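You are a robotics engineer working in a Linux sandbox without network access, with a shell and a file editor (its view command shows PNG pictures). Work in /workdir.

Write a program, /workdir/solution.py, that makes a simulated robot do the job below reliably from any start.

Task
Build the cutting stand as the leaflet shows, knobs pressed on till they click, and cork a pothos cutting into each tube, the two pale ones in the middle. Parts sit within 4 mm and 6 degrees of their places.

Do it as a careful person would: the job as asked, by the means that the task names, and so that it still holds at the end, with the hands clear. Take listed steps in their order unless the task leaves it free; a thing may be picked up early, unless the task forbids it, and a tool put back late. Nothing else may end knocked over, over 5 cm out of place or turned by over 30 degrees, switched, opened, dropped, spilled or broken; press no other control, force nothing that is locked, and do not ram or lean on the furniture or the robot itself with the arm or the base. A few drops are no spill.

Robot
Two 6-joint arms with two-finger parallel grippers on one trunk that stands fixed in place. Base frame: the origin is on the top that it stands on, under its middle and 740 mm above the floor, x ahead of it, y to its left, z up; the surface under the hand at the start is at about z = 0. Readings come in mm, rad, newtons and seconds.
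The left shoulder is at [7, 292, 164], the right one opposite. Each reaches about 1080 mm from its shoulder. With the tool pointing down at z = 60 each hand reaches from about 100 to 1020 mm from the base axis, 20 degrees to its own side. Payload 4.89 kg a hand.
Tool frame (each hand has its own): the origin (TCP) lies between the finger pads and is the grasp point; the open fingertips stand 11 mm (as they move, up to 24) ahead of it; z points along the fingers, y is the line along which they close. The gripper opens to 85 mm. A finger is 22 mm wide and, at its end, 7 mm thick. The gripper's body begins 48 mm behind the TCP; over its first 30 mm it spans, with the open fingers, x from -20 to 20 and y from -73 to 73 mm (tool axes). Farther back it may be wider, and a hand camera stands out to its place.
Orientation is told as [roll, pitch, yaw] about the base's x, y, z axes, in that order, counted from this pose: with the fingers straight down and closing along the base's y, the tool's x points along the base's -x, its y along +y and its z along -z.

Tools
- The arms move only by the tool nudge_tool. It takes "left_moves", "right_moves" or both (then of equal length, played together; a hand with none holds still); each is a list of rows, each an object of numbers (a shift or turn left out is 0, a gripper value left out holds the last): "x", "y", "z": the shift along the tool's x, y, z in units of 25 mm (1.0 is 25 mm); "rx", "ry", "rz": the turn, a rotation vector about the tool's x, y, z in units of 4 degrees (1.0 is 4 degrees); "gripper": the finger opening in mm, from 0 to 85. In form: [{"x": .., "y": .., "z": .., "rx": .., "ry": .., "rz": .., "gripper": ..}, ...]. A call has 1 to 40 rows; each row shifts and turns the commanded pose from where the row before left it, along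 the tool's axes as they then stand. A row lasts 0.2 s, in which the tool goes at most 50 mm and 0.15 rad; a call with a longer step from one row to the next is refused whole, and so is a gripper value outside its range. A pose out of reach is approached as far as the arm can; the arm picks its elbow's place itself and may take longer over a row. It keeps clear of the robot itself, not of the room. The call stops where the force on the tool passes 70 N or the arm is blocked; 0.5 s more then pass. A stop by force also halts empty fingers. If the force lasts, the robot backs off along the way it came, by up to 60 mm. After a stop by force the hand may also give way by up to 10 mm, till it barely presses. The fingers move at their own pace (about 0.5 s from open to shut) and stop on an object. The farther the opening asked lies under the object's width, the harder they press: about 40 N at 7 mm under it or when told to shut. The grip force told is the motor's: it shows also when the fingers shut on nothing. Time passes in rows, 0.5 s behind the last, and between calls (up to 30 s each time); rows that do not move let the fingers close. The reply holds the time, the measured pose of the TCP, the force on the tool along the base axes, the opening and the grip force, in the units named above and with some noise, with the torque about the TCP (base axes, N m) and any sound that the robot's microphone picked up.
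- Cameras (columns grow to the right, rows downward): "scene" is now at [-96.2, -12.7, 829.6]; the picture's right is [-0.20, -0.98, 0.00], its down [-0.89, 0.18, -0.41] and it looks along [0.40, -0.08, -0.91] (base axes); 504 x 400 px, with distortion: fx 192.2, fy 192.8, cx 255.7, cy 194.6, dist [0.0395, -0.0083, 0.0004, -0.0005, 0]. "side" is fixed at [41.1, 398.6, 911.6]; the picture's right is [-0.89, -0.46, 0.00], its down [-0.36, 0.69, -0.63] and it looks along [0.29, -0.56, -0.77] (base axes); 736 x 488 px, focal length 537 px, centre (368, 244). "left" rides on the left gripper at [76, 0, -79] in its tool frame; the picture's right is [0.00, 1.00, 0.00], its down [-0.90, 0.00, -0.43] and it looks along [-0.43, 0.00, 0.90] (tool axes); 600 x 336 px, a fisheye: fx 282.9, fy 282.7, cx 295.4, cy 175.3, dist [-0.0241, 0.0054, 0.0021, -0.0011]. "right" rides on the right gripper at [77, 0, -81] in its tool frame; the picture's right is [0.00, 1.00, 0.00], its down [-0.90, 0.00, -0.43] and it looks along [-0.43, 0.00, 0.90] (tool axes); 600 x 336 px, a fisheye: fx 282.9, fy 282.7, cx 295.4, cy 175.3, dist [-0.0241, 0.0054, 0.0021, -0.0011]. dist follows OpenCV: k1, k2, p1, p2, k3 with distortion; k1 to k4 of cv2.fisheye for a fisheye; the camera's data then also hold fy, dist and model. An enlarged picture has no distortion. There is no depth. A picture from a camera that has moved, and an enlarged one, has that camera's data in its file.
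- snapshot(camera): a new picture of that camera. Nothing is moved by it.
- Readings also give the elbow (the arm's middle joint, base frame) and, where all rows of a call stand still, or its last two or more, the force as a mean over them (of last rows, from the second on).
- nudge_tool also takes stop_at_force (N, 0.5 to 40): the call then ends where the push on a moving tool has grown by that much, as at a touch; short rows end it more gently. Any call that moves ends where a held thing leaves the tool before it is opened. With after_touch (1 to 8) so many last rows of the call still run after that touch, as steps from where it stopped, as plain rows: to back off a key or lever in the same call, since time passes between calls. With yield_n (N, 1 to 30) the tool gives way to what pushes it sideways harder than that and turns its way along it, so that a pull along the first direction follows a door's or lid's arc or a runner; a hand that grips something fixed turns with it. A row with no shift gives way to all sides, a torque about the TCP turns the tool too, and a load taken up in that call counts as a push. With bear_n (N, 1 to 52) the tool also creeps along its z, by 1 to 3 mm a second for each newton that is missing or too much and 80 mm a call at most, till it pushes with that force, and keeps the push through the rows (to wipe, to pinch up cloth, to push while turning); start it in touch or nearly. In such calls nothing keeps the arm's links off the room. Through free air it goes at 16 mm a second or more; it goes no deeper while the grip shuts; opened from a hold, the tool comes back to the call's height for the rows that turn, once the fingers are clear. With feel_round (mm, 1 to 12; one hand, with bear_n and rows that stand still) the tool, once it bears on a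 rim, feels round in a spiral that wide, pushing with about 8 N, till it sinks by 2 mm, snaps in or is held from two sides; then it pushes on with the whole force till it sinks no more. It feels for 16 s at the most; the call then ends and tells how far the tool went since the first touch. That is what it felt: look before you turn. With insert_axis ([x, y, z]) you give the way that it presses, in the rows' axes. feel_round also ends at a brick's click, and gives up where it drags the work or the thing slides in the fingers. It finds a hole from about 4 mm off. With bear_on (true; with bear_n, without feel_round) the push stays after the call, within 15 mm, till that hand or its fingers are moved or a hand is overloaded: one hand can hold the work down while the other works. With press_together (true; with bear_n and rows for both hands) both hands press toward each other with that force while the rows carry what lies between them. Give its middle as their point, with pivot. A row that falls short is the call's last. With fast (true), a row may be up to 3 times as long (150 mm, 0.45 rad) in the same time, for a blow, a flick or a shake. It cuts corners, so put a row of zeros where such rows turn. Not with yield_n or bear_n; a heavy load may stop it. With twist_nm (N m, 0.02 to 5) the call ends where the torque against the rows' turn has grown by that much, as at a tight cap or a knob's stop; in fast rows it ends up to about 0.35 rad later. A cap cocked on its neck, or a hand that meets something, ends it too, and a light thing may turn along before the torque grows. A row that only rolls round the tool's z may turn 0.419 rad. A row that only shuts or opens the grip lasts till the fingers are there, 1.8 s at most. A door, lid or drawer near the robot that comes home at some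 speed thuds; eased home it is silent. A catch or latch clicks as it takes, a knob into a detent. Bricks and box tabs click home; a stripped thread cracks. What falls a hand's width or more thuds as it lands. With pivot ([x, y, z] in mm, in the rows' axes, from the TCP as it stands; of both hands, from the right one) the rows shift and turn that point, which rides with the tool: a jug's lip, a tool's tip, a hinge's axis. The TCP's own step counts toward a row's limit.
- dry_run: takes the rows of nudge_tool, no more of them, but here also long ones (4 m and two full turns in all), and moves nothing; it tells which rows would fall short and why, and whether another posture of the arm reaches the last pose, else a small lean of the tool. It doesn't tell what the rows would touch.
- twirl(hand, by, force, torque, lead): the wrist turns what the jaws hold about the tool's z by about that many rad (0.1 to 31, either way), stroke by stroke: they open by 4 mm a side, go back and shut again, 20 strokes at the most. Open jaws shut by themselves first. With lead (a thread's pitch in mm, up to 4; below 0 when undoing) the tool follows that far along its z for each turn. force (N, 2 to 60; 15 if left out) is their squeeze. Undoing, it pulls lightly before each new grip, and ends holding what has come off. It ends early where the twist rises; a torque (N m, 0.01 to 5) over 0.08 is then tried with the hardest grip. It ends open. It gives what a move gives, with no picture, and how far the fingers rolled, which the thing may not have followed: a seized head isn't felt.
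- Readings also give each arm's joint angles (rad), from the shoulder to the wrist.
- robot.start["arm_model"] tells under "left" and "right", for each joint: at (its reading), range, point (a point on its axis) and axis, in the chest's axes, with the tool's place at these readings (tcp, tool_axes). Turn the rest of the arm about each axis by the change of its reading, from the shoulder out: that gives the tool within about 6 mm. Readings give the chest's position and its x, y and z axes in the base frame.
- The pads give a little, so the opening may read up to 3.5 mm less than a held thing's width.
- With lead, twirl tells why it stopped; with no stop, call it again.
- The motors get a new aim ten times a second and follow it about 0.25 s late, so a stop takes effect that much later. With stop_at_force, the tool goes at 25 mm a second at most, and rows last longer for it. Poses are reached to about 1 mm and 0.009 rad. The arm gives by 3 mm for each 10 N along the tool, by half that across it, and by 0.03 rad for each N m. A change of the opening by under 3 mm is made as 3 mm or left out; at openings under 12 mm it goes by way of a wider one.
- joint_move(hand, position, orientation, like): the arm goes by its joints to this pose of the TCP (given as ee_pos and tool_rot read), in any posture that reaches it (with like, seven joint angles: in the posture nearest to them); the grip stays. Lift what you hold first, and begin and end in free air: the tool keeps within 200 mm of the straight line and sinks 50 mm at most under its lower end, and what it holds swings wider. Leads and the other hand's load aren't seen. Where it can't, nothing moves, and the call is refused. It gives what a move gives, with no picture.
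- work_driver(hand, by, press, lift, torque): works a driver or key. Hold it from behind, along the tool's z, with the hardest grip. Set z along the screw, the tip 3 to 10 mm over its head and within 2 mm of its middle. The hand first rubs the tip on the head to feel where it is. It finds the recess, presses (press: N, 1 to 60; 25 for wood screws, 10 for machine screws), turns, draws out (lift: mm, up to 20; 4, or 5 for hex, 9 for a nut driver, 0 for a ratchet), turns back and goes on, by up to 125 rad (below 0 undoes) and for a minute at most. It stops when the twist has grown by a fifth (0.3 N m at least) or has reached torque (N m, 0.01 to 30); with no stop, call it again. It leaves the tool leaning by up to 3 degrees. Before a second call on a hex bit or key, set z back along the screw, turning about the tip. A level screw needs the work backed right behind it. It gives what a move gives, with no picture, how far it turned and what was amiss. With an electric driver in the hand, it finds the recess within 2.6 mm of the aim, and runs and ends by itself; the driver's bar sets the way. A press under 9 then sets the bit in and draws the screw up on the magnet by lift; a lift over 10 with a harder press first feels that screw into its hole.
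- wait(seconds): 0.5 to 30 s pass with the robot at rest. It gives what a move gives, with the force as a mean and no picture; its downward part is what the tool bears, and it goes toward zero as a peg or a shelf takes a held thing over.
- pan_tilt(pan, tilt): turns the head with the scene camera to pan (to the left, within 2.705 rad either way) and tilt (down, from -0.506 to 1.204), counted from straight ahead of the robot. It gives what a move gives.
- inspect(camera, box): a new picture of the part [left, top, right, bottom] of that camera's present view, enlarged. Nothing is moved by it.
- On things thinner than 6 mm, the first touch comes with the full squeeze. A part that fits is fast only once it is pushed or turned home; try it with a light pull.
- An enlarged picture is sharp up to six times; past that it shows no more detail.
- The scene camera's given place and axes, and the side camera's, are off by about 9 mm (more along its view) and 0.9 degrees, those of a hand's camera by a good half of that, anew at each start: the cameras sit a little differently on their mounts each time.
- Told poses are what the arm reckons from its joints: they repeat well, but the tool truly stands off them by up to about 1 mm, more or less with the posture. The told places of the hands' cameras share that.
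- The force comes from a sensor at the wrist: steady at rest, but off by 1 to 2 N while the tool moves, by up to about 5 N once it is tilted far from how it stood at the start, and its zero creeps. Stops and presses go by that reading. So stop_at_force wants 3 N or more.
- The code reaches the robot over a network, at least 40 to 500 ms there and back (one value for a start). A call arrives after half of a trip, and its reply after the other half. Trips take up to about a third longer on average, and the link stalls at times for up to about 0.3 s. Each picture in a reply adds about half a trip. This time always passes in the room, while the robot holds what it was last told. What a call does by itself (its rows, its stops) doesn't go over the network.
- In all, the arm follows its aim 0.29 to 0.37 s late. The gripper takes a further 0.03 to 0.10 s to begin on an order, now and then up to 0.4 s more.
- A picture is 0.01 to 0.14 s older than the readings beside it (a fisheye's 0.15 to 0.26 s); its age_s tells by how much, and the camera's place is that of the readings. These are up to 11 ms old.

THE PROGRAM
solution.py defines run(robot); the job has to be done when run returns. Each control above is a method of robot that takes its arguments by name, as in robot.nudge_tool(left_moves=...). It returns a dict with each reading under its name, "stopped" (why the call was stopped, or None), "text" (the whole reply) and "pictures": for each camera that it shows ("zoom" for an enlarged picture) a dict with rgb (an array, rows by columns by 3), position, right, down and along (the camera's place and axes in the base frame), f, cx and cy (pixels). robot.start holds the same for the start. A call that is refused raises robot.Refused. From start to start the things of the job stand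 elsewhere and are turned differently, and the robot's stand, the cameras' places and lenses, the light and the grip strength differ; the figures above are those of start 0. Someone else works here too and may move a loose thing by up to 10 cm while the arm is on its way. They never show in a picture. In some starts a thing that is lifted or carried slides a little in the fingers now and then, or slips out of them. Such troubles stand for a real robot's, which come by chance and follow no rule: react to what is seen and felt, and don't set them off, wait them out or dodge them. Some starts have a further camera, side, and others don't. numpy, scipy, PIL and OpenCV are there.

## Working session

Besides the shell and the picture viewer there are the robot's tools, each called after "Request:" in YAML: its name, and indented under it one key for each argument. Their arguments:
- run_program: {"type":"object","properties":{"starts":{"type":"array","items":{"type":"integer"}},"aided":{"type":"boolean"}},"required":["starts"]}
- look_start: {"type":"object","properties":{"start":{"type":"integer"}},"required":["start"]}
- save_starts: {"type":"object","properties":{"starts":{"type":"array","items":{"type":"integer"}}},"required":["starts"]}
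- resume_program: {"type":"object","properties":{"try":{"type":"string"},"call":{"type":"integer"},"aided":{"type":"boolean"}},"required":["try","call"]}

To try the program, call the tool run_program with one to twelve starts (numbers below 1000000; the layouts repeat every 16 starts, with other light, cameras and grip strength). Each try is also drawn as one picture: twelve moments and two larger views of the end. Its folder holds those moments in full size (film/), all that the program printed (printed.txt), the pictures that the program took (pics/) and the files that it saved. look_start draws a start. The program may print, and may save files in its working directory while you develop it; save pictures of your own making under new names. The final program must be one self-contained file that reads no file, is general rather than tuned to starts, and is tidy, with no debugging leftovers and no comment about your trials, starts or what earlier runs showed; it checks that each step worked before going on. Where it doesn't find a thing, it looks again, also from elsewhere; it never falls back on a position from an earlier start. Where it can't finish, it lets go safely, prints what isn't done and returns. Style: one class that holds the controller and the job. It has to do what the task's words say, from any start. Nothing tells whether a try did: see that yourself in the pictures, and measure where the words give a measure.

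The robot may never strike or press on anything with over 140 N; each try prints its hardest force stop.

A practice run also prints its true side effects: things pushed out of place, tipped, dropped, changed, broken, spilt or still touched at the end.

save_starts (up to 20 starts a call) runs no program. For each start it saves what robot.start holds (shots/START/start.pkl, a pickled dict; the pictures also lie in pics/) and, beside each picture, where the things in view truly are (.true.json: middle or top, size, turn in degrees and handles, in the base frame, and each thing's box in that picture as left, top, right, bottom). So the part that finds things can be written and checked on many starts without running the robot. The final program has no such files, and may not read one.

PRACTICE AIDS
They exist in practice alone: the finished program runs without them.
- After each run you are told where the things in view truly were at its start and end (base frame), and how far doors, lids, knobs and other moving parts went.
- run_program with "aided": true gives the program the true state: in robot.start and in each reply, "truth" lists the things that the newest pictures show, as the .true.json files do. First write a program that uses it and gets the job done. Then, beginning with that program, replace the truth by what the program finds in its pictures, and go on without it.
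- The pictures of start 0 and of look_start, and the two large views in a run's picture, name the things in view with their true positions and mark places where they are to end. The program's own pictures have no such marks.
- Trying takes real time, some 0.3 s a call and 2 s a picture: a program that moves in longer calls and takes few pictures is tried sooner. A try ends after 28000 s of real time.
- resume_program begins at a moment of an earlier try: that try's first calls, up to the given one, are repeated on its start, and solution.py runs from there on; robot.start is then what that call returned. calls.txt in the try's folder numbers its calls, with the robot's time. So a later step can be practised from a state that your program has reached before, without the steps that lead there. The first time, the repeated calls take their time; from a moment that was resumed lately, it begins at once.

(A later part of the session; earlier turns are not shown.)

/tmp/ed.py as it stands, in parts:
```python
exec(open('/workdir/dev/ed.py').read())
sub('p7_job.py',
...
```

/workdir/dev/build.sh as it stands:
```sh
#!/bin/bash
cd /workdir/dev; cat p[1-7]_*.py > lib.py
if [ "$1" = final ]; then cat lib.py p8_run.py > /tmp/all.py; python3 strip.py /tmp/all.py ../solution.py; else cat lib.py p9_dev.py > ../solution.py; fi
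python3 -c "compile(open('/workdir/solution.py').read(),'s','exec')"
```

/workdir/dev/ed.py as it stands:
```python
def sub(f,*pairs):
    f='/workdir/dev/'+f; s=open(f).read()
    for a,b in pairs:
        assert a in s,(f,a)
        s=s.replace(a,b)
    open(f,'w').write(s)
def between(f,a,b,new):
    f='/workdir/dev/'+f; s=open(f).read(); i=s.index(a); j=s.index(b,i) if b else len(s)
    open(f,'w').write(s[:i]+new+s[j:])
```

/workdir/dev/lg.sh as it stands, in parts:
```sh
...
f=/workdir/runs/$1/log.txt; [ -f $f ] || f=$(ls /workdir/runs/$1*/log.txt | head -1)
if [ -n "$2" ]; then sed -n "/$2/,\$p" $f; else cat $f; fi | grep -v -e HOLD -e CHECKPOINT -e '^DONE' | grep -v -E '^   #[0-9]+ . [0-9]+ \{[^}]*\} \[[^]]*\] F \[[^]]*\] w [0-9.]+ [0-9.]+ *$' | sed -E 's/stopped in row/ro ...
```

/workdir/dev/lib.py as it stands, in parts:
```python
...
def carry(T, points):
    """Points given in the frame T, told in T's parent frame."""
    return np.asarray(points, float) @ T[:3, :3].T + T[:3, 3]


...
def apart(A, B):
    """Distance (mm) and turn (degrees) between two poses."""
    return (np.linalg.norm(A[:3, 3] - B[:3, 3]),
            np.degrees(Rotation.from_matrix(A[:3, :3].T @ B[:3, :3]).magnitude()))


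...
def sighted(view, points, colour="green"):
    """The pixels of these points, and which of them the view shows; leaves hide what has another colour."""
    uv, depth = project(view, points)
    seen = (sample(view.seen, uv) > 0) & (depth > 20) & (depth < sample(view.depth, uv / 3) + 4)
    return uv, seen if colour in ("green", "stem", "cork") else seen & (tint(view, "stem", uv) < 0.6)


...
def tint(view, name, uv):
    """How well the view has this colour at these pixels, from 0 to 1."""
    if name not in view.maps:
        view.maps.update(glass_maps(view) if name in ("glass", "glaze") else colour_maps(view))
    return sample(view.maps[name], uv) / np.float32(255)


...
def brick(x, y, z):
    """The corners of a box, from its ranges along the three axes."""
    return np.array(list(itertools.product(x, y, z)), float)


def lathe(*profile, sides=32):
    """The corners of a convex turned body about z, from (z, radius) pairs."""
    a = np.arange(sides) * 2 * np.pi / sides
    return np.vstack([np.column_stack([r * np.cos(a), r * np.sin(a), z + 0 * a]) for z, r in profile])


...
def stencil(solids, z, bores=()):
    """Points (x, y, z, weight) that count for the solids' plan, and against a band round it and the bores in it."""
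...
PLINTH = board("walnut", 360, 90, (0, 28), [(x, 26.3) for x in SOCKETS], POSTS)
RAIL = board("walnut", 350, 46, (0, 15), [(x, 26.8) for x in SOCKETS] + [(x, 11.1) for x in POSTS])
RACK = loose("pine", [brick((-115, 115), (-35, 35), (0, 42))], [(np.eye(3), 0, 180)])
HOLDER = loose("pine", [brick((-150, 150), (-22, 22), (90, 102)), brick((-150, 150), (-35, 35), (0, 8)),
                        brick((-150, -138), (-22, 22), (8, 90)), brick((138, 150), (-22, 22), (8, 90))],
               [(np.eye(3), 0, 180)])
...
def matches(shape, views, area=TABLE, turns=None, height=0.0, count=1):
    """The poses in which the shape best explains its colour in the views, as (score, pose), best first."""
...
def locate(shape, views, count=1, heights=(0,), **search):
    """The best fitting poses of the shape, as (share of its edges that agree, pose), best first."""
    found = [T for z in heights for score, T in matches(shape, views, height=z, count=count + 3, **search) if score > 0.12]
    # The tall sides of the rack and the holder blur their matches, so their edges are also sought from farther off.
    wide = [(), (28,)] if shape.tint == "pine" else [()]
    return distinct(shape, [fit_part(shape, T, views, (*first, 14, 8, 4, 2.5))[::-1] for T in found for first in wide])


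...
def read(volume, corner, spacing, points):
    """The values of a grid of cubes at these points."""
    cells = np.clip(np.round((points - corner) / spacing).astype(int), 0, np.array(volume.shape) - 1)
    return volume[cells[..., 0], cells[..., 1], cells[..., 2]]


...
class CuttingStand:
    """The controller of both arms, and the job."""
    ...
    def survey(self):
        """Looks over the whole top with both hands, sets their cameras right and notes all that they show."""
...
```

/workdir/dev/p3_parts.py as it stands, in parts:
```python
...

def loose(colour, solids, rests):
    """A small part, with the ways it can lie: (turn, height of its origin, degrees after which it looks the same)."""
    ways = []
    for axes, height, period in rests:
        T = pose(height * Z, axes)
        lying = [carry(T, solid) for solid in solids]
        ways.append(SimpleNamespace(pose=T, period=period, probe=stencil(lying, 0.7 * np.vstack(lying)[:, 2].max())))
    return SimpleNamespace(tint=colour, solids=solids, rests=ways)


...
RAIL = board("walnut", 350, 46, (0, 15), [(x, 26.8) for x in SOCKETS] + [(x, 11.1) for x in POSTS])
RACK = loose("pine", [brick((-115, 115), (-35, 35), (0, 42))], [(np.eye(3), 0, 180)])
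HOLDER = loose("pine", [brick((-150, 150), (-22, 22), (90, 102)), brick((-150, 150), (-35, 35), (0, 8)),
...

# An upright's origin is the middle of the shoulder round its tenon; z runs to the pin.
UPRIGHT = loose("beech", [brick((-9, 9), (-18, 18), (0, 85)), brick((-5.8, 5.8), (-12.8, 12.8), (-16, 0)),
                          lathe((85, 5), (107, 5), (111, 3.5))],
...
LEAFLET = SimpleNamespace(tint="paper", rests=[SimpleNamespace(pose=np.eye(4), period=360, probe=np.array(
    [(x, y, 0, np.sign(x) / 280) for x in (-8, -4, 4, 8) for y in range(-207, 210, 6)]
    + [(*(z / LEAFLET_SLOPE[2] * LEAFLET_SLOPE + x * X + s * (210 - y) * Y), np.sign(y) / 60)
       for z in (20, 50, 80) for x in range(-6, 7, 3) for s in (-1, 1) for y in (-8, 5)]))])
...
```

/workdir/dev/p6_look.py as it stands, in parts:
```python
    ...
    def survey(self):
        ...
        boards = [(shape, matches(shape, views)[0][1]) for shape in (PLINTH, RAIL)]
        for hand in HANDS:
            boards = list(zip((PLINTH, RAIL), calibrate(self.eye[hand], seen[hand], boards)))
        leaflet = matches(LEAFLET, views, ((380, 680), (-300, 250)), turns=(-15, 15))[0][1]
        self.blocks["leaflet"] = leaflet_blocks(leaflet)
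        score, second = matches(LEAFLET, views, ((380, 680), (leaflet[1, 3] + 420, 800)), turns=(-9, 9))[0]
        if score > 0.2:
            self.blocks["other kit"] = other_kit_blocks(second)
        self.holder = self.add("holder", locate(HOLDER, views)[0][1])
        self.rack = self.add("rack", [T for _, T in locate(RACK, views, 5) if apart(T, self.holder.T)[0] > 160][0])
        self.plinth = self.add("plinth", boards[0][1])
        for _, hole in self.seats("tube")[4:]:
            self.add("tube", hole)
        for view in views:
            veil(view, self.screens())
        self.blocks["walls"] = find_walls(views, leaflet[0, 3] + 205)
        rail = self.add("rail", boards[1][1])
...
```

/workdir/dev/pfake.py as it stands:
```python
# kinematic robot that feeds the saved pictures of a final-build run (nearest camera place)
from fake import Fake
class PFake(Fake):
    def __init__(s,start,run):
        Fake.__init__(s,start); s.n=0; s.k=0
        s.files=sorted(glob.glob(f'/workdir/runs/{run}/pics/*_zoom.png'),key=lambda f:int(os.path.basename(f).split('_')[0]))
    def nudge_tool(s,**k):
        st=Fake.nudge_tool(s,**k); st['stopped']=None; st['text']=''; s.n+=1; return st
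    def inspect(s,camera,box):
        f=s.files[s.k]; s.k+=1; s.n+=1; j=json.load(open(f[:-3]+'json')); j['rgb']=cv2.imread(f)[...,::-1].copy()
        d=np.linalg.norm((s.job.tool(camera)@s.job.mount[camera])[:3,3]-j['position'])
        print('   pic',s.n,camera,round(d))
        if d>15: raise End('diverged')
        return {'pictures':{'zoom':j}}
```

```bash
cd /workdir && cat > /tmp/t.py <<'EOF'
exec(open('/workdir/dev/off.py').read())
W=pickle.load(open('/workdir/dev/worlds.pkl','rb'))
import copy
def variant(shape,probe):
    s=copy.copy(shape); s.rests=[SimpleNamespace(pose=np.eye(4),period=180,probe=probe)]; return s
H2=variant(HOLDER,np.vstack([stencil([s],s[:,2].max())*(1,1,1,0.5) for s in HOLDER.solids[:2]]))
H3=variant(HOLDER,stencil(HOLDER.solids[:1],102))
R2=variant(RACK,stencil(RACK.solids,42))
def rank(shape,V,T,tol=35):
    m=matches(shape,V,count=12)
    good=[(k,s,apart(F,T)[0]) for k,(s,F) in enumerate(m) if apart(F,T)[0]<tol and min(apart(F,T)[1],180-apart(F,T)[1])<15]
    bad=max([s for s,F in m if apart(F,T)[0]>120 or shape.tint=='walnut' and apart(F,T)[0]>tol],default=0)
    return '%d %.2f/%.2f d%2d'%(*good[0][:2],bad,good[0][2]) if good else '-- ----/%.2f    '%bad
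for f in sorted(glob.glob('/workdir/first/*.pkl'))[int(sys.argv[1])::2]:
    V=pickle.load(open(f,'rb')); s=int(f.split('start')[1][:-4]); w={a:b for a,b,c in W[s%16]['things']}
    print('%3d %2d'%(s,s%16),'H',rank(HOLDER,V,w['holder']),'|',rank(H2,V,w['holder']),'|',rank(H3,V,w['holder']),' R',rank(RACK,V,w['rack']),'|',rank(R2,V,w['rack']),' P',rank(PLINTH,V,w['plinth']),' L',rank(RAIL,V,w['rail']),flush=True)
EOF
(OMP_NUM_THREADS=1 timeout 570 python /tmp/t.py 0 > /tmp/a.txt 2>&1 & OMP_NUM_THREADS=1 timeout 570 python /tmp/t.py 1 > /tmp/b.txt 2>&1; wait); cat /tmp/a.txt /tmp/b.txt | sort -k2,2n -k1,1n | sed 's/0\././g'
```

```text
 64  0 H 0 .44/.28 d 6 | 0 .48/.22 d 0 | 0 .44/.33 d 0  R 0 .42/.32 d11 | 0 .49/.33 d 1  P 0 .77/.56 d 2  L 0 .83/.56 d 0
128  0 H 0 .46/.26 d 6 | 0 .47/.23 d 3 | 0 .46/.32 d 3  R 0 .43/.32 d11 | 0 .50/.33 d 2  P 0 .79/.57 d 1  L 0 .81/.55 d 3
208  0 H 0 .44/.28 d 6 | 0 .49/.22 d 0 | 0 .46/.32 d 0  R 0 .42/.34 d11 | 0 .49/.33 d 1  P 0 .78/.55 d 1  L 0 .83/.56 d 0
 65  1 H 0 .45/.27 d 6 | 0 .49/.22 d 1 | 0 .47/.32 d 1  R 0 .41/.34 d11 | 0 .46/.32 d 3  P 0 .65/.50 d 0  L 0 .80/.54 d 1
 81  1 H 0 .46/.27 d 5 | 0 .49/.24 d 1 | 0 .46/.32 d 1  R 0 .40/.35 d11 | 0 .48/.33 d 2  P 0 .68/.51 d 0  L 0 .83/.55 d 1
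129  1 H 0 .44/.26 d 6 | 0 .50/.24 d 1 | 0 .49/.33 d 1  R 0 .44/.35 d 8 | 0 .50/.33 d 0  P 0 .70/.53 d 0  L 0 .82/.56 d 1
209  1 H 0 .45/.28 d 6 | 0 .47/.23 d 1 | 0 .45/.32 d 1  R 0 .42/.34 d11 | 0 .48/.33 d 2  P 0 .71/.53 d 0  L 0 .81/.53 d 1
 66  2 H 0 .44/.24 d 4 | 0 .50/.23 d 2 | 0 .47/.33 d 1  R 0 .38/.32 d 1 | 0 .48/.33 d 1  P 0 .68/.50 d 1  L 0 .75/.49 d 1
 82  2 H 0 .45/.24 d 5 | 0 .52/.22 d 2 | 0 .49/.33 d 1  R 0 .40/.34 d13 | 0 .47/.34 d 2  P 0 .75/.54 d 2  L 0 .75/.49 d 2
 82  2 H 0 .46/.24 d 5 | 0 .52/.22 d 2 | 0 .48/.31 d 1  R 0 .40/.34 d13 | 0 .47/.34 d 2  P 0 .76/.55 d 2  L 0 .75/.50 d 2
210  2 H 0 .48/.27 d 4 | 0 .53/.23 d 2 | 0 .50/.32 d 2  R 0 .48/.35 d 4 | 0 .59/.33 d 1  P 0 .66/.49 d 1  L 0 .74/.49 d 1
 67  3 H 0 .37/.32 d 9 | 0 .44/.24 d 1 | 0 .47/.24 d 1  R 0 .44/.32 d 1 | 0 .51/.31 d 1  P 0 .73/.56 d 2  L 0 .81/.56 d 1
 83  3 H 0 .37/.32 d 9 | 0 .42/.23 d 1 | 0 .45/.26 d 1  R 0 .46/.34 d 1 | 0 .52/.32 d 1  P 0 .70/.53 d 0  L 0 .81/.55 d 1
 83  3 H 0 .38/.32 d 9 | 0 .42/.23 d 1 | 0 .45/.26 d 1  R 0 .46/.33 d 1 | 0 .52/.32 d 1  P 0 .70/.54 d 0  L 0 .81/.55 d 1
211  3 H 0 .37/.32 d 9 | 0 .43/.24 d 1 | 0 .46/.25 d 1  R 0 .47/.33 d 1 | 0 .52/.31 d 1  P 0 .71/.52 d 2  L 0 .78/.55 d 1
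 68  4 H 0 .39/.33 d 5 | 0 .44/.24 d 1 | 0 .45/.26 d 1  R 0 .44/.31 d 1 | 0 .48/.31 d 2  P 0 .80/.56 d 0  L 0 .84/.56 d 0
132  4 H 0 .37/.33 d 5 | 0 .43/.24 d 2 | 0 .47/.26 d 2  R 0 .42/.32 d 1 | 0 .48/.31 d 2  P 0 .75/.54 d 0  L 0 .79/.55 d 2
212  4 H 0 .43/.33 d 5 | 0 .43/.22 d 2 | 0 .48/.26 d 2  R 0 .41/.31 d 3 | 0 .47/.33 d 1  P 0 .78/.55 d 2  L 0 .78/.56 d 0
 69  5 H 0 .40/.33 d 7 | 0 .44/.25 d 2 | 0 .41/.25 d 2  R 0 .41/.34 d20 | 0 .44/.33 d 0  P 0 .75/.54 d 0  L 0 .84/.54 d 1
 69  5 H 0 .40/.33 d 7 | 0 .44/.26 d 2 | 0 .41/.25 d 2  R 0 .41/.33 d20 | 0 .44/.34 d 2  P 0 .75/.54 d 0  L 0 .84/.53 d 1
133  5 H 0 .35/.28 d 7 | 0 .44/.27 d 2 | 0 .40/.26 d 2  R 0 .43/.32 d17 | 0 .49/.32 d 0  P 0 .72/.52 d 2  L 0 .82/.56 d 2
213  5 H 0 .36/.32 d 7 | 0 .44/.27 d 2 | 0 .40/.26 d 1  R 0 .43/.32 d20 | 0 .46/.31 d 3  P 0 .75/.53 d 0  L 0 .80/.57 d 1
 70  6 H 0 .40/.25 d 6 | 0 .51/.23 d 3 | 0 .50/.32 d 2  R 0 .41/.38 d12 | 0 .50/.38 d 2  P 0 .70/.51 d 2  L 0 .80/.53 d 2
 70  6 H 0 .40/.27 d 6 | 0 .51/.23 d 3 | 0 .50/.32 d 2  R 0 .41/.37 d12 | 0 .49/.39 d 2  P 0 .70/.50 d 2  L 0 .79/.53 d 2
134  6 H 0 .41/.28 d 3 | 0 .49/.23 d 0 | 0 .50/.31 d 0  R 0 .41/.36 d11 | 0 .50/.38 d 2  P 0 .68/.48 d 3  L 0 .77/.53 d 2
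134  6 H 0 .42/.28 d 5 | 0 .49/.23 d 0 | 0 .50/.31 d 0  R 0 .41/.35 d11 | 0 .50/.38 d 2  P 0 .69/.49 d 3  L 0 .76/.53 d 2
214  6 H 0 .42/.28 d 2 | 0 .50/.23 d 0 | 0 .51/.30 d 0  R 0 .44/.37 d11 | 0 .49/.39 d 2  P 0 .67/.49 d 2  L 0 .80/.53 d 2
 71  7 H 0 .41/.29 d 5 | 0 .46/.25 d 3 | 0 .43/.24 d 1  R 0 .38/.36 d16 | 0 .50/.32 d 1  P 0 .73/.52 d 1  L 0 .72/.50 d 1
135  7 H 0 .41/.33 d 3 | 0 .48/.25 d 3 | 0 .43/.22 d 3  R 0 .40/.36 d16 | 0 .49/.33 d 1  P 0 .78/.55 d 1  L 0 .73/.50 d 1
135  7 H 0 .41/.33 d 3 | 0 .48/.26 d 3 | 0 .43/.23 d 3  R 0 .40/.36 d16 | 0 .49/.32 d 1  P 0 .78/.55 d 1  L 0 .73/.50 d 1
135  7 H 0 .41/.33 d 3 | 0 .48/.26 d 3 | 0 .43/.23 d 3  R 0 .40/.36 d16 | 0 .49/.33 d 1  P 0 .77/.54 d 1  L 0 .73/.50 d 1
215  7 H 0 .38/.29 d 3 | 0 .47/.23 d 3 | 0 .46/.24 d 3  R 0 .37/.34 d16 | 0 .47/.31 d 1  P 0 .72/.53 d 1  L 0 .71/.48 d 1
 72  8 H 0 .44/.25 d 5 | 0 .50/.23 d 1 | 0 .48/.32 d 1  R 0 .39/.32 d 5 | 0 .49/.33 d 1  P 0 .63/.47 d 0  L 0 .78/.55 d 1
 72  8 H 0 .44/.25 d 5 | 0 .50/.23 d 1 | 0 .48/.32 d 1  R 0 .39/.32 d 5 | 0 .50/.33 d 1  P 0 .64/.47 d 0  L 0 .78/.55 d 1
136  8 H 0 .48/.26 d 5 | 0 .52/.21 d 3 | 0 .52/.31 d 3  R 0 .47/.32 d 5 | 0 .56/.32 d 1  P 0 .62/.47 d 0  L 0 .76/.55 d 1
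216  8 H 0 .44/.28 d 5 | 0 .51/.21 d 3 | 0 .49/.32 d 1  R 0 .38/.32 d11 | 0 .47/.33 d 1  P 0 .58/.44 d 0  L 0 .75/.55 d 1
 73  9 H 0 .43/.26 d 5 | 0 .42/.21 d 5 | 0 .38/.29 d 3  R 0 .39/.31 d13 | 0 .50/.33 d 0  P 0 .76/.54 d 0  L 0 .75/.51 d 1
 73  9 H 0 .43/.28 d 5 | 0 .43/.22 d 3 | 0 .39/.30 d 3  R 0 .39/.32 d12 | 0 .50/.31 d 0  P 0 .77/.55 d 0  L 0 .76/.52 d 1
137  9 H 0 .45/.28 d 5 | 0 .43/.22 d 3 | 0 .38/.31 d 1  R 0 .37/.34 d15 | 0 .50/.31 d 0  P 0 .76/.54 d 0  L 0 .80/.52 d 1
217  9 H 0 .42/.32 d 5 | 0 .42/.21 d 1 | 0 .38/.29 d 2  R 0 .38/.35 d15 | 0 .49/.30 d 0  P 0 .80/.57 d 0  L 0 .77/.51 d 1
 74 10 H 0 .45/.27 d 5 | 0 .52/.23 d 1 | 0 .49/.31 d 1  R 0 .42/.33 d11 | 0 .47/.33 d 2  P 0 .69/.52 d 1  L 0 .83/.55 d 1
 74 10 H 0 .45/.27 d 5 | 0 .53/.23 d 1 | 0 .49/.31 d 1  R 0 .41/.33 d11 | 0 .47/.33 d 2  P 0 .69/.51 d 1  L 0 .83/.55 d 1
138 10 H 0 .46/.27 d 6 | 0 .52/.22 d 1 | 0 .49/.31 d 1  R 0 .40/.32 d11 | 0 .48/.32 d 0  P 0 .66/.47 d 1  L 0 .75/.52 d 1
218 10 H 0 .46/.28 d 5 | 0 .52/.23 d 1 | 0 .51/.32 d 1  R 0 .44/.33 d11 | 0 .47/.34 d 0  P 0 .70/.52 d 3  L 0 .83/.54 d 1
139 11 H 0 .32/.32 d 4 | 0 .46/.21 d 2 | 0 .49/.24 d 2  R 0 .39/.30 d 4 | 0 .47/.34 d 0  P 0 .75/.54 d 2  L 0 .68/.52 d 1
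219 11 H 0 .34/.30 d 6 | 0 .45/.25 d 0 | 0 .50/.24 d 0  R 0 .39/.29 d 0 | 0 .47/.32 d 2  P 0 .69/.50 d 2  L 0 .67/.52 d 1
 76 12 H 0 .44/.26 d 5 | 0 .49/.23 d 2 | 0 .47/.31 d 2  R 0 .38/.31 d 3 | 0 .49/.33 d 1  P 0 .72/.52 d 2  L 0 .82/.54 d 2
 92 12 H 0 .47/.27 d 5 | 0 .50/.23 d 2 | 0 .48/.31 d 2  R 0 .41/.33 d12 | 0 .49/.34 d 1  P 0 .78/.55 d 2  L 0 .81/.54 d 2
220 12 H 0 .43/.26 d 5 | 0 .48/.23 d 2 | 0 .46/.32 d 2  R 0 .39/.31 d 3 | 0 .49/.33 d 1  P 0 .74/.53 d 2  L 0 .81/.55 d 2
 77 13 H 0 .47/.30 d11 | 0 .52/.22 d 1 | 0 .46/.30 d 1  R 1 .43/.46 d 3 | 0 .52/.42 d 3  P 0 .59/.41 d 1  L 0 .75/.52 d 2
221 13 H 0 .47/.25 d11 | 0 .51/.21 d 1 | 0 .48/.32 d 1  R 2 .38/.43 d14 | 0 .50/.41 d 1  P 0 .66/.47 d 1  L 0 .74/.51 d 2
 78 14 H 1 .34/.39 d24 | 0 .42/.22 d 1 | 0 .46/.27 d 1  R 0 .44/.32 d 1 | 0 .53/.30 d 3  P 0 .79/.55 d 1  L 0 .74/.51 d 1
222 14 H 4 .30/.41 d18 | 0 .44/.21 d 1 | 0 .48/.29 d 1  R 0 .45/.33 d 1 | 0 .55/.32 d 3  P 0 .77/.55 d 1  L 0 .75/.51 d 1
 79 15 H 0 .45/.26 d 5 | 0 .47/.22 d 2 | 0 .52/.30 d 2  R 0 .43/.32 d 8 | 0 .47/.34 d 0  P 0 .70/.52 d 1  L 0 .83/.57 d 1
 79 15 H 0 .46/.28 d 5 | 0 .47/.22 d 2 | 0 .52/.30 d 2  R 0 .43/.33 d 8 | 0 .47/.33 d 0  P 0 .70/.52 d 1  L 0 .84/.57 d 1
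143 15 H 0 .45/.26 d 4 | 0 .49/.23 d 2 | 0 .52/.32 d 2  R 0 .43/.32 d 8 | 0 .49/.34 d 0  P 0 .73/.53 d 1  L 0 .83/.55 d 1
223 15 H 0 .45/.26 d 5 | 0 .48/.23 d 2 | 0 .51/.31 d 2  R 0 .41/.33 d11 | 0 .50/.33 d 0  P 0 .72/.54 d 1  L 0 .78/.54 d 1
```

```bash
cd /workdir && cat > /tmp/e.py <<'EOF'
exec(open('/workdir/dev/ed.py').read())
between('p3_parts.py','RACK = loose(','\n# An upright', '''RACK = fixture([brick((-115, 115), (-35, 35), (0, 42))])
HOLDER = fixture([brick((-150, 150), (-22, 22), (90, 102)), brick((-150, 150), (-35, 35), (0, 8))],
                 [brick((-150, -138), (-22, 22), (8, 90)), brick((138, 150), (-22, 22), (8, 90))])
''')
sub('p3_parts.py',('def loose(colour, solids, rests):','''def fixture(boards, posts=()):
    """A thing of pine that stands on the top. It is sought by the upper face of each of its level boards."""
    probe = np.vstack([stencil([solid], solid[:, 2].max()) for solid in boards]) / (1, 1, 1, len(boards))
    return SimpleNamespace(tint="pine", solids=[*boards, *posts],
                           rests=[SimpleNamespace(pose=np.eye(4), period=180, probe=probe)])


def loose(colour, solids, rests):'''))
sub('p6_look.py',('locate(HOLDER, views)[0][1]','locate(HOLDER, views, 5)[0][1]'))
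EOF
python /tmp/e.py && dev/build.sh; cat > /tmp/t.py <<'EOF'
exec(open('/workdir/dev/off.py').read())
W=pickle.load(open('/workdir/dev/worlds.pkl','rb'))
H1=loose("pine",HOLDER.solids,[(np.eye(3),0,180)])
def first(shape,V,T):
    m=matches(shape,V,count=8); bad=max([s for s,F in m if apart(F,T)[0]>120],default=0)
    return '%.2f/%.2f d%3d'%(m[0][0],bad,apart(m[0][1],T)[0])
for f in sorted(glob.glob('/workdir/first/*.pkl'))[int(sys.argv[1])::2]:
    if '/058' in f or '/068' in f: continue
    V=pickle.load(open(f,'rb')); s=int(f.split('start')[1][:-4]); w={a:b for a,b,c in W[s%16]['things']}
    H=locate(HOLDER,V,5); R=[m for m in locate(RACK,V,5) if apart(m[1],H[0][1])[0]>160]
    L=matches(LEAFLET, V, ((380, 680), (-300, 250)), turns=(-15, 15),count=3)
    S=matches(LEAFLET, V, ((380, 680), (L[0][1][1, 3] + 420, 800)), turns=(-9, 9))[0]
    v=[v for v in V if np.linalg.norm(v.told[:2,3]-(230,-330))<5]; v[0].eye=SimpleNamespace(fix=np.eye(4),cast=v[0].eye.cast)
    print('%3d %2d'%(s,s%16),'first',first(H1,v,w['holder']),'|',first(HOLDER,v,w['holder']),' H %.2f/%.2f d%d'%(H[0][0],H[1][0],apart(H[0][1],w['holder'])[0]),' R %.2f/%.2f d%d'%(R[0][0],R[1][0] if len(R)>1 else 0,apart(R[0][1],w['rack'])[0]),' leaf %.2f/%.2f'%(L[0][0],L[1][0]),L[0][1][:2,3].astype(int),'%.2f'%S[0],S[1][:2,3].astype(int),flush=True)
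EOF
(OMP_NUM_THREADS=1 timeout 570 python /tmp/t.py 0 > /tmp/a.txt 2>&1 & OMP_NUM_THREADS=1 timeout 570 python /tmp/t.py 1 > /tmp/b.txt 2>&1; wait); cat /tmp/a.txt /tmp/b.txt | sort -k2,2n -k1,1n | sed 's/0\././g'
```

```text
128  0 first .60/.24 d 18 | .60/.12 d  0  H .93/.62 d2  R .86/.59 d2  leaf .88/.54 [ 542 -114] .50 [533 510]
208  0 first .60/.24 d 18 | .60/.13 d  0  H .91/.61 d2  R .85/.59 d0  leaf .87/.56 [ 542 -114] .53 [536 516]
 65  1 first .64/.19 d  5 | .55/.13 d  8  H .89/.60 d0  R .84/.60 d1  leaf .81/.44 [536 -39] .56 [536 516]
129  1 first .59/.19 d  8 | .59/.13 d  2  H .88/.57 d0  R .83/.41 d0  leaf .75/.40 [536 -39] .50 [533 516]
209  1 first .62/.19 d 13 | .54/.13 d  8  H .92/.58 d1  R .85/.38 d0  leaf .73/.46 [536 -39] .53 [533 516]
 66  2 first .63/.23 d 10 | .62/.12 d 10  H .96/.50 d0  R .88/.61 d0  leaf .87/.46 [536 -57] .56 [533 516]
 82  2 first .62/.24 d  7 | .66/.12 d  8  H .96/.48 d1  R .90/.61 d1  leaf .86/.44 [536 -57] .48 [536 516]
210  2 first .65/.24 d  1 | .58/.12 d  4  H .94/.29 d0  R .85/.61 d0  leaf .87/.46 [536 -57] .54 [533 507]
 67  3 first .53/.29 d  6 | .44/.17 d  1  H .96/.51 d0  R .94/.42 d1  leaf .84/.43 [539  60] .39 [533 615]
 83  3 first .50/.28 d  7 | .39/.23 d  4  H .97/.55 d0  R .95/.56 d0  leaf .82/.45 [542  63] .43 [533 618]
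211  3 first .50/.28 d  1 | .43/.18 d  7  H .89/.57 d0  R .95/.47 d1  leaf .85/.48 [539  60] .42 [533 618]
 68  4 first .69/.39 d  5 | .44/.12 d  2  H .85/.50 d0  R .89/.61 d0  leaf .86/.47 [515 111] .43 [533 612]
132  4 first .68/.38 d 11 | .46/.13 d  8  H .88/.54 d0  R .89/.62 d1  leaf .82/.47 [515 111] .41 [533 615]
212  4 first .65/.38 d  2 | .43/.16 d  6  H .93/.60 d0  R .89/.62 d1  leaf .86/.49 [515 114] .40 [533 615]
 69  5 first .54/.28 d 23 | .38/.27 d  7  H .92/.42 d1  R .92/.44 d0  leaf .89/.41 [515 -24] .41 [533 618]
133  5 first .69/.41 d  7 | .41/.26 d  1  H .88/.41 d1  R .79/.44 d1  leaf .74/.39 [515 -24] .41 [536 618]
213  5 first .65/.40 d 10 | .43/.27 d  1  H .82/.43 d1  R .94/.44 d1  leaf .78/.40 [512 -24] .43 [533 615]
 70  6 first .74/.19 d 12 | .61/.11 d  7  H .93/.39 d1  R .87/.30 d2  leaf .81/.39 [533 -60] .52 [530 516]
 70  6 first .74/.19 d 12 | .61/.11 d  7  H .94/.32 d2  R .86/.64 d1  leaf .81/.38 [533 -60] .53 [533 516]
134  6 first .83/.22 d  8 | .47/.12 d 10  H .95/.41 d1  R .88/.38 d1  leaf .82/.41 [536 -60] .53 [533 516]
214  6 first .79/.20 d  3 | .55/.11 d  3  H .98/.40 d1  R .87/.35 d0  leaf .84/.45 [536 -60] .49 [533 510]
135  7 first .63/.17 d 10 | .60/.14 d 10  H .85/.30 d1  R .91/.58 d2  leaf .83/.47 [527  36] .43 [533 618]
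135  7 first .63/.17 d 10 | .60/.14 d 10  H .86/.30 d0  R .91/.58 d2  leaf .84/.47 [530  36] .43 [533 618]
215  7 first .60/.15 d  6 | .59/.13 d  8  H .95/.30 d1  R .89/.57 d1  leaf .89/.50 [530  39] .46 [533 618]
 72  8 first .63/.25 d 29 | .58/.15 d 10  H .92/.35 d0  R .87/.62 d1  leaf .75/.43 [536 -33] .56 [533 516]
136  8 first .61/.24 d  3 | .66/.15 d  9  H .90/.33 d1  R .83/.60 d2  leaf .70/.43 [536 -36] .51 [533 513]
216  8 first .58/.22 d 12 | .64/.14 d  7  H .89/.38 d1  R .84/.61 d1  leaf .76/.44 [536 -36] .50 [533 510]
 73  9 first .67/.43 d 18 | .44/.28 d  1  H .91/.35 d1  R .86/.60 d1  leaf .72/.35 [491   9] .51 [482 567]
137  9 first .67/.40 d 19 | .43/.28 d  3  H .88/.38 d0  R .88/.60 d0  leaf .76/.39 [488   9] .52 [482 564]
217  9 first .65/.26 d 24 | .37/.26 d  7  H .92/.38 d1  R .88/.62 d0  leaf .73/.35 [488   9] .54 [482 564]
 74 10 first .62/.20 d  8 | .62/.15 d  2  H .98/.31 d0  R .84/.62 d1  leaf .85/.43 [527 -24] .53 [533 510]
138 10 first .63/.20 d  4 | .61/.15 d  4  H .96/.38 d1  R .82/.59 d0  leaf .85/.43 [527 -24] .57 [533 510]
218 10 first .61/.20 d 19 | .62/.14 d  4  H .96/.39 d0  R .83/.36 d1  leaf .81/.39 [527 -24] .51 [533 516]
139 11 first .48/.25 d  5 | .48/.15 d  5  H .98/.59 d1  R .89/.58 d1  leaf .86/.50 [533  93] .41 [530 666]
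219 11 first .50/.18 d  2 | .49/.14 d  3  H .96/.59 d2  R .81/.36 d1  leaf .85/.43 [533  90] .40 [533 666]
 76 12 first .56/.31 d  4 | .56/.14 d  1  H .95/.67 d1  R .87/.60 d1  leaf .83/.46 [548 -54] .55 [536 516]
 92 12 first .58/.33 d  4 | .54/.15 d  2  H .94/.63 d1  R .88/.37 d0  leaf .85/.42 [545 -51] .57 [533 516]
220 12 first .54/.30 d 19 | .57/.13 d  2  H .93/.64 d1  R .87/.60 d1  leaf .84/.42 [548 -54] .55 [533 513]
 77 13 first .60/.19 d  8 | .56/.12 d  3  H .93/.72 d1  R .86/.56 d1  leaf .85/.43 [533 -48] .47 [533 516]
221 13 first .60/.18 d 10 | .57/.14 d  9  H .96/.70 d0  R .85/.35 d0  leaf .86/.45 [533 -45] .53 [533 519]
 78 14 first .47/.20 d 17 | .46/.17 d  4  H .94/.43 d1  R .94/.17 d1  leaf .71/.36 [473  48] .45 [482 666]
222 14 first .49/.25 d 15 | .47/.18 d  4  H .96/.45 d1  R .87/.60 d2  leaf .72/.43 [473  48] .48 [482 666]
 79 15 first .54/.18 d 13 | .61/.14 d  2  H .83/.32 d1  R .82/.39 d1  leaf .84/.43 [533 -60] .49 [533 510]
 79 15 first .54/.18 d 13 | .61/.14 d  2  H .86/.31 d1  R .82/.38 d1  leaf .84/.42 [536 -60] .52 [533 510]
143 15 first .55/.18 d  6 | .60/.14 d  4  H .89/.40 d0  R .85/.39 d1  leaf .91/.43 [533 -63] .54 [533 516]
223 15 first .55/.20 d  8 | .62/.14 d  8  H .90/.31 d0  R .83/.61 d1  leaf .80/.41 [533 -63] .51 [533 510]
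```

```bash
cd /workdir && cat > /tmp/t.py <<'EOF'
exec(open('/workdir/dev/off.py').read()); exec(open('/workdir/dev/pfake.py').read())
import io,contextlib,re
os.chdir('/tmp')
def save_views(*a): pass
# the templates that the runs were made with, so that the same views are chosen
RACK.rests=loose("pine",RACK.solids,[(np.eye(3),0,180)]).rests; HOLDER.rests=loose("pine",HOLDER.solids,[(np.eye(3),0,180)]).rests
def shade_of(T, views):
    local = np.vstack([np.outer(np.arange(-80, -20, 0.5), Z), lathe((45, 4), (55, 10), (55, 20), (70, 10), sides=12)])
    votes = [[1.0]]
    for view in views:
        uv, seen = sighted(view, carry(T, local))
        votes.append(tint(view, "dark", uv)[seen & (tint(view, "green", uv) > 0.8)])
    m=np.mean(np.concatenate(votes)); SH.append('%.2f'%m)
    return "dark" if m > 0.5 else "pale"
for d in sorted(glob.glob('/workdir/runs/07[012]_*'))[int(sys.argv[1])::2]:
    LOG=io.StringIO(); SH=[]
    run=os.path.basename(d); r=PFake(int(run.split('start')[1]),run); job=r.job=CuttingStand(r)
    try:
        with contextlib.redirect_stdout(io.StringIO()): job.survey()
    except End as e: print(run,r.k,e); continue
    out=[l.split()[1][0]+' '+' '.join(re.findall(r"\((\d\.\d+), '",l)) for l in LOG.getvalue().split('\n') if 'discover' in l]
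    w=job.blocks['walls']
    print(run[-3:],' | '.join(out),'| shade',' '.join(SH),'| walls',round(w[0][0][0,3]-497),round(w[1][0][1,3]+497),flush=True)
EOF
(OMP_NUM_THREADS=1 timeout 570 python /tmp/t.py 0 > /tmp/a.txt 2>&1 & OMP_NUM_THREADS=1 timeout 570 python /tmp/t.py 1 > /tmp/b.txt 2>&1; wait); cat /tmp/a.txt /tmp/b.txt | sort -n | sed 's/0\././g'
```

```text
072_start222 10 diverged
208 u .9 .83 .5 .45 | k .84 .72 .41 .11 | c .87 .82 .72 .7 | shade .01 .83 .91 .06 | walls 739 -688
209 u .92 .79 .49 .0 .0 | k .87 .86 .25 | c .88 .86 .74 .63 | shade .00 .00 .95 .80 | walls 736 -688
210 u .85 .84 .68 .29 .25 | k .87 .83 | c .93 .9 .89 .87 | shade .97 .04 .04 .98 | walls 736 -688
211 u .97 .92 .56 .24 .23 | k .9 .79 .3 .0 | c .93 .89 .88 .86 | shade .00 .98 1.00 .00 | walls 736 -586
212 u .93 .92 .31 .25 | k .84 .52 .5 .44 | c .93 .9 .88 .71 | shade .00 .98 .00 .90 | walls 720 -586
213 u .88 .81 .48 .42 .35 | k .84 .81 .34 .3 | c .9 .9 .89 .71 | shade .99 .00 .00 .97 | walls 717 -586
214 u .92 .9 .5 .15 .0 | k .82 .81 .25 | c .89 .86 .85 .78 | shade .93 .00 .99 .00 | walls 739 -688
215 u .95 .86 .33 .21 .16 | k .95 .86 .33 | c .92 .89 .87 .84 | shade .00 .01 .92 .93 | walls 735 -586
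216 u .88 .84 .57 .5 .16 | k .85 .75 .06 | c .91 .83 .79 .78 | shade .00 .96 .14 .96 | walls 739 -688
217 u .91 .85 .43 .38 .18 | k .86 .79 .05 | c .92 .91 .81 .41 | shade .01 .93 .01 .89 | walls 688 -640
218 u .89 .88 .14 .14 | k .87 .78 .13 | c .86 .84 .8 .79 | shade .00 .99 .00 .97 | walls 732 -685
219 u .88 .87 .32 .14 .0 | k .84 .83 | c .9 .88 .86 .81 | shade .00 .94 .91 .00 | walls 736 -538
220 u .91 .89 .37 .1 .08 | k .82 .77 | c .9 .85 .82 .61 .45 | shade .00 .75 .01 .96 .58 | walls 739 -688
221 u .89 .84 .53 .41 | k .89 .89 .16 .09 .07 | c .9 .89 .83 .75 | shade .99 .00 .88 .05 | walls 738 -688
223 u .96 .87 .31 .17 .15 | k .96 .81 .36 .13 | c .9 .87 .83 .76 | shade .00 .04 .93 .93 | walls 736 -688
```

```bash
cd /workdir && python dev/audit.py 063 067 069 2>&1 | cut -c1-260 | head -50
```

```text
examine cutting           173 med 0.90 0.22(067_135) 0.69(063_73) 0.73(067_128) 0.78(063_92) 0.79(063_92) 0.79(063_92)
examine knob               44 med 0.79 0.00(063_74) 0.00(067_132) 0.13(067_132) 0.56(063_74) 0.70(067_129) 0.73(067_132)
examine rail               18 med 1.00 0.90(069_136) 0.96(063_72) 0.99(069_138) 1.00(063_73) 1.00(063_74) 1.00(063_82)
examine upright            54 med 0.92 0.48(069_135) 0.55(069_139) 0.62(069_135) 0.76(067_134) 0.81(067_132) 0.82(067_134)
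follow holder              14 med 0.95 0.92(067_129) 0.94(063_72) 0.94(063_92) 0.94(069_136) 0.95(067_129) 0.95(069_143)
follow plinth              14 med 0.93 0.72(069_135) 0.82(067_133) 0.89(069_138) 0.89(069_138) 0.90(067_133) 0.91(063_73)
follow rack                73 med 0.89 0.73(063_73) 0.81(067_129) 0.81(067_132) 0.82(063_72) 0.82(069_136) 0.83(067_132)
in place cutting          150 med 1.00 0.46(067_134) 0.80(063_73) 0.83(069_137) 0.87(063_83) 0.89(063_92) 0.91(063_72)
in place holder            13 med 0.97 0.83(067_128) 0.89(069_143) 0.95(067_128) 0.96(063_92) 0.96(067_129) 0.97(067_129)
in place knob              38 med 0.71 0.00(063_74) 0.51(067_135) 0.67(063_74) 0.67(067_128) 0.68(067_135) 0.68(067_135)
in place rail              18 med 0.96 0.84(069_136) 0.85(063_83) 0.86(069_138) 0.92(069_135) 0.93(063_72) 0.93(063_73)
in place tube              73 med 0.94 0.65(069_138) 0.75(063_74) 0.77(063_83) 0.77(069_135) 0.77(069_139) 0.80(063_72)
in place upright           53 med 0.97 0.00(069_135) 0.05(069_139) 0.09(063_72) 0.71(067_133) 0.88(067_128) 0.91(063_72)
seated cutting 1v          76 med 0.81 0.00(063_72) 0.00(063_73) 0.00(063_74) 0.00(063_83) 0.00(063_92) 0.00(067_132)
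seated cutting 2v          87 med 0.80 0.09(067_135) 0.58(069_136) 0.60(069_136) 0.65(067_135) 0.65(067_135) 0.68(063_83)
seated rail 1v             18 med 0.81 0.68(063_83) 0.72(069_138) 0.76(069_139) 0.77(063_73) 0.78(063_74) 0.78(069_137)
seated upright 1v          36 med 0.85 0.65(063_72) 0.65(069_136) 0.70(067_132) 0.73(063_92) 0.73(069_139) 0.78(063_73)
see hold cutting          103 med 0.82 0.39(069_139) 0.47(069_139) 0.64(063_92) 0.65(067_128) 0.65(067_129) 0.66(067_135)
see hold upright           11 med 0.77 0.71(063_83) 0.74(069_138) 0.76(063_73) 0.76(067_134) 0.77(063_73) 0.77(069_135)
survey -false cutting      18 med 0.00 0.00(063_72) 0.00(063_73) 0.00(063_74) 0.00(063_82) 0.00(063_83) 0.00(063_92)
survey -false knob         18 med -0.20 -0.40(069_143) -0.32(067_132) -0.27(069_135) -0.26(067_129) -0.26(067_135) -0.24(067_134)
survey -false upright      18 med -0.45 -0.67(069_136) -0.65(067_132) -0.62(067_128) -0.59(063_92) -0.58(063_82) -0.51(067_135)
survey weakest cutting     18 med 0.79 0.49(069_137) 0.61(063_92) 0.63(063_73) 0.67(067_132) 0.68(067_129) 0.69(063_74)
survey weakest knob        18 med 0.81 0.47(067_132) 0.71(063_72) 0.75(069_136) 0.76(069_137) 0.78(063_82) 0.78(069_143)
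survey weakest upright     18 med 0.85 0.75(067_133) 0.78(063_73) 0.78(069_138) 0.79(067_129) 0.81(067_132) 0.82(067_128)
track plinth               65 med 1.00 1.00(063_72) 1.00(063_72) 1.00(063_72) 1.00(063_73) 1.00(063_73) 1.00(063_73)
track rail                215 med 1.00 1.00(063_72) 1.00(063_72) 1.00(063_72) 1.00(063_72) 1.00(063_72) 1.00(063_72)
```

```bash
cd /workdir && for s in 135 139; do grep -v -E '^   #|HOLD|CHECK' runs/069_start$s/log.txt | sed -n '/STEP 1$/,/STEP 3$/p' | sed -E 's/\|yaw [-0-9.]+//g' | cut -c1-150; echo ....; done; grep -v -E '^   #|HOLD|CHECK' runs/067_start132/log.txt | grep -E -A1 'knob' | sed -E 's/\|yaw [-0-9.]+//g' | cut -c1-170 | head -40
```

```text
STEP 1
  examine upright 8 (464.7 86.1 9.0|z 0.05 1.00 0.00) 0.92 [0.4 0.1]
ASIDE upright 8 1.68
  reach upright 8 right w 36 58 tilt 72 (467.7 144.2 28.0|z -0.02 -0.31 -0.95) score 1.68 [ 0.  0. 60.]
  no way to the grasp
  examine upright 8 (464.7 86.2 9.0|z 0.05 1.00 0.00) 0.98 [0.1 0. ]
ASIDE upright 8 1.68
  reach upright 8 left w 36 58 tilt 72 (467.7 144.3 28.0|z -0.02 -0.31 -0.95) score 1.68 [ 0.  0. 60.]
  in place 0.96
  set down upright 8 (450.0 10.0 9.0|z 0.00 1.00 0.00)
  examine upright 8 (449.2 9.9 9.0|z -0.00 1.00 0.00) 0.98 [0.8 0.2]
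  reach upright 8 right w 36 58 tilt 60 (449.0 87.0 28.1|z 0.00 -0.50 -0.87) score 3.78 [ 0.  0. 60.]
  in place 0.99
  track plinth 2 1 0.67 [0.03 0.11 0.07]
  bias [1.2 1.  0. ]
  left to go 0.2 [ 0.8 -0.3]
  seated upright 8 1 0.85 [-0.3 -0.1  0.1 -0.1  0.   0.1]
STEP 2
  examine rail 7 (166.7 72.2 0.0|z 0.00 0.00 1.00) 1.0 [0.3 0.3]
  reach rail 7 right w 46 68 tilt 0 (166.7 72.2 24.3|z 0.00 0.00 -1.00) score 4.0 [ 0.  0. 60.]
  in place 0.92
  track plinth 2 1 -1.0 [0. 0. 0.]
  bias [-1.6  0.2  0.4]
  left to go -0.1 [ 0.4 -0.1]
  seated rail 7 1 0.89 [-0.7 -0.4  0.1 -0.1 -0.2  0.1]
STEP 3
....
STEP 1
  examine upright 9 (487.5 164.5 9.0|z 0.02 1.00 0.00) 0.55 [1.6 0.2]
ASIDE upright 9 0.92
  reach upright 9 left w 36 45.0 tilt 72 (488.9 222.7 28.0|z -0.01 -0.31 -0.95) score 0.92 [ 0.  0. 60.]
  in place 0.05
  examine upright 9 (489.8 80.7 9.0|z 0.05 1.00 0.00) 0.89 [83.9  1.5]
ASIDE upright 9 0.31
  reach upright 9 right w 36 45.0 tilt 72 (492.7 138.8 28.0|z -0.02 -0.31 -0.95) score 0.31 [ 0.  0. 60.]
  in place 0.96
  set down upright 9 (480.0 -470.0 9.0|z 0.00 1.00 0.00)
  examine upright 9 (480.4 -467.7 9.0|z -0.01 1.00 0.00) 0.96 [2.3 0.5]
  reach upright 9 right w 36 58 tilt 60 (479.7 -390.7 28.1|z 0.00 -0.50 -0.87) score 3.86 [ 0.  0. 60.]
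  in place 0.99
  track plinth 2 1 0.88 [0.02 0.19 0.04]
  bias [ 1.2 -0.4  1.7]
  left to go 17.4 [-0.2  0.6]
  follow plinth 2 (371.2 94.3 0.0|z 0.00 0.00 1.00) 1.0 [0.4 0. ]
  track plinth 2 1 0.81 [0.03 0.16 0.07]
  see hold 2 0.84 [-0.4 -0.1  3.5 -0.2 -2.2 -0.2] [(0.84, 2), (0.78, 6), (0.5, 11), (0.37, 26), (0.35, 28), (0.25, 50), (0.32, 44), (0.25, 61), (0.31,
  bias [0.6 0.1 0.3]
  left to go -0.2 [ 0.5 -0.5]
  seated upright 9 1 0.73 [-0.  -0.3 -0.   0.3 -0.  -0. ]
STEP 2
  examine rail 7 (237.1 76.5 0.0|z 0.00 0.00 1.00) 1.0 [0.7 0. ]
  reach rail 7 left w 46 68 tilt 0 (237.1 76.5 24.3|z 0.00 0.00 -1.00) score 4.0 [ 0.  0. 60.]
  in place 0.96
  track plinth 2 1 -1.0 [0. 0. 0.]
  bias [-0.4  0.3  0. ]
  left to go 0.0 [ 0.2 -0.1]
  seated rail 7 1 0.76 [-0.3 -0.   0.7  0.3  0.  -0.2]
STEP 3
....
  discover knob [(0.77, '(88.0 195.8 0.0|z 0.00 0.00 1.00)'), (0.47, '(327.3 -256.1 0.0|z 0.00 0.00 1.00)'), (0.32, '(336.1 -208.4 0.0|z 0.00 0.00 1.00)'), (0.21, '(87.3 
    heights [(0.08, 0), (0.09, 7), (0.1, 14)]
--
    knob [0.0, 0.0, 0.0, 0.0, 0.0, 0.13, 0.0]
    bore 0.35 -0.04 0.69
--
  examine knob 11 (332.6 -266.5 11.5|z -0.50 0.86 0.00) 0.13 [ 16.3 138.7]
  FORGET knob 11 [ 327. -256.    0.]
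  discover knob [(0.45, '(316.2 -229.9 0.0|z 0.00 0.00 1.00)'), (0.18, '(312.2 -212.4 28.0|z 0.00 0.00 1.00)')]
  examine cutting 15 (359.5 -281.0 20.1|z -0.46 0.88 0.12) 0.79 [0.5 0.1]
--
  * knob 10  (88.0 195.8 0.0|z 0.00 0.00 1.00) 
  * cutting 12 pale (621.8 -213.8 13.8|z 0.13 0.99 0.10) 
--
  * knob 16  (316.2 -229.9 0.0|z 0.00 0.00 1.00) 
ASIDE cutting 15 -0.77
--
    knob [0.73, 0.41, 0.44, 0.35, 0.43, 0.38, 0.39]
    bore 0.92 -0.16 1.0
--
  examine knob 10 (88.2 195.1 -0.0|z 0.00 0.00 1.00) 0.73 [0.7 0. ]
  reach knob 10 left w 24 46 tilt 20 (84.7 191.6 32.6|z 0.24 0.24 -0.94) score 3.78 [ 0.  0. 60.]
  in place 0.74
--
    knob [0.0, 0.0, 0.0, 0.0, 0.0, 0.0, 0.0]
    bore 0.92 -0.0 0.93
--
  examine knob 16 (316.2 -229.9 -0.0|z 0.00 0.00 1.00) 0.0 [0. 0.]
  FORGET knob 16 [ 316. -230.    0.]
  discover knob []
  search knob [ 326. -304.   18.]
  discover knob []
  search knob [ 181. -188.   18.]
  discover knob [(0.18, '(104.4 10.4 0.0|z 0.00 0.00 1.00)'), (0.08, '(143.1 -30.4 28.0|z 0.00 0.00 1.00)')]
  search knob [ 580. -149.   18.]
  discover knob []
  search knob [263.  77.  18.]
  discover knob [(0.87, '(91.4 26.0 0.0|z 0.00 0.00 1.00)'), (0.11, '(97.2 -1.1 28.0|z 0.00 0.00 1.00)')]
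    knob [1.0, 0.76, 0.85, 0.89, 0.78, 0.81, 0.64]
    bore 0.72 0.08 0.01
```

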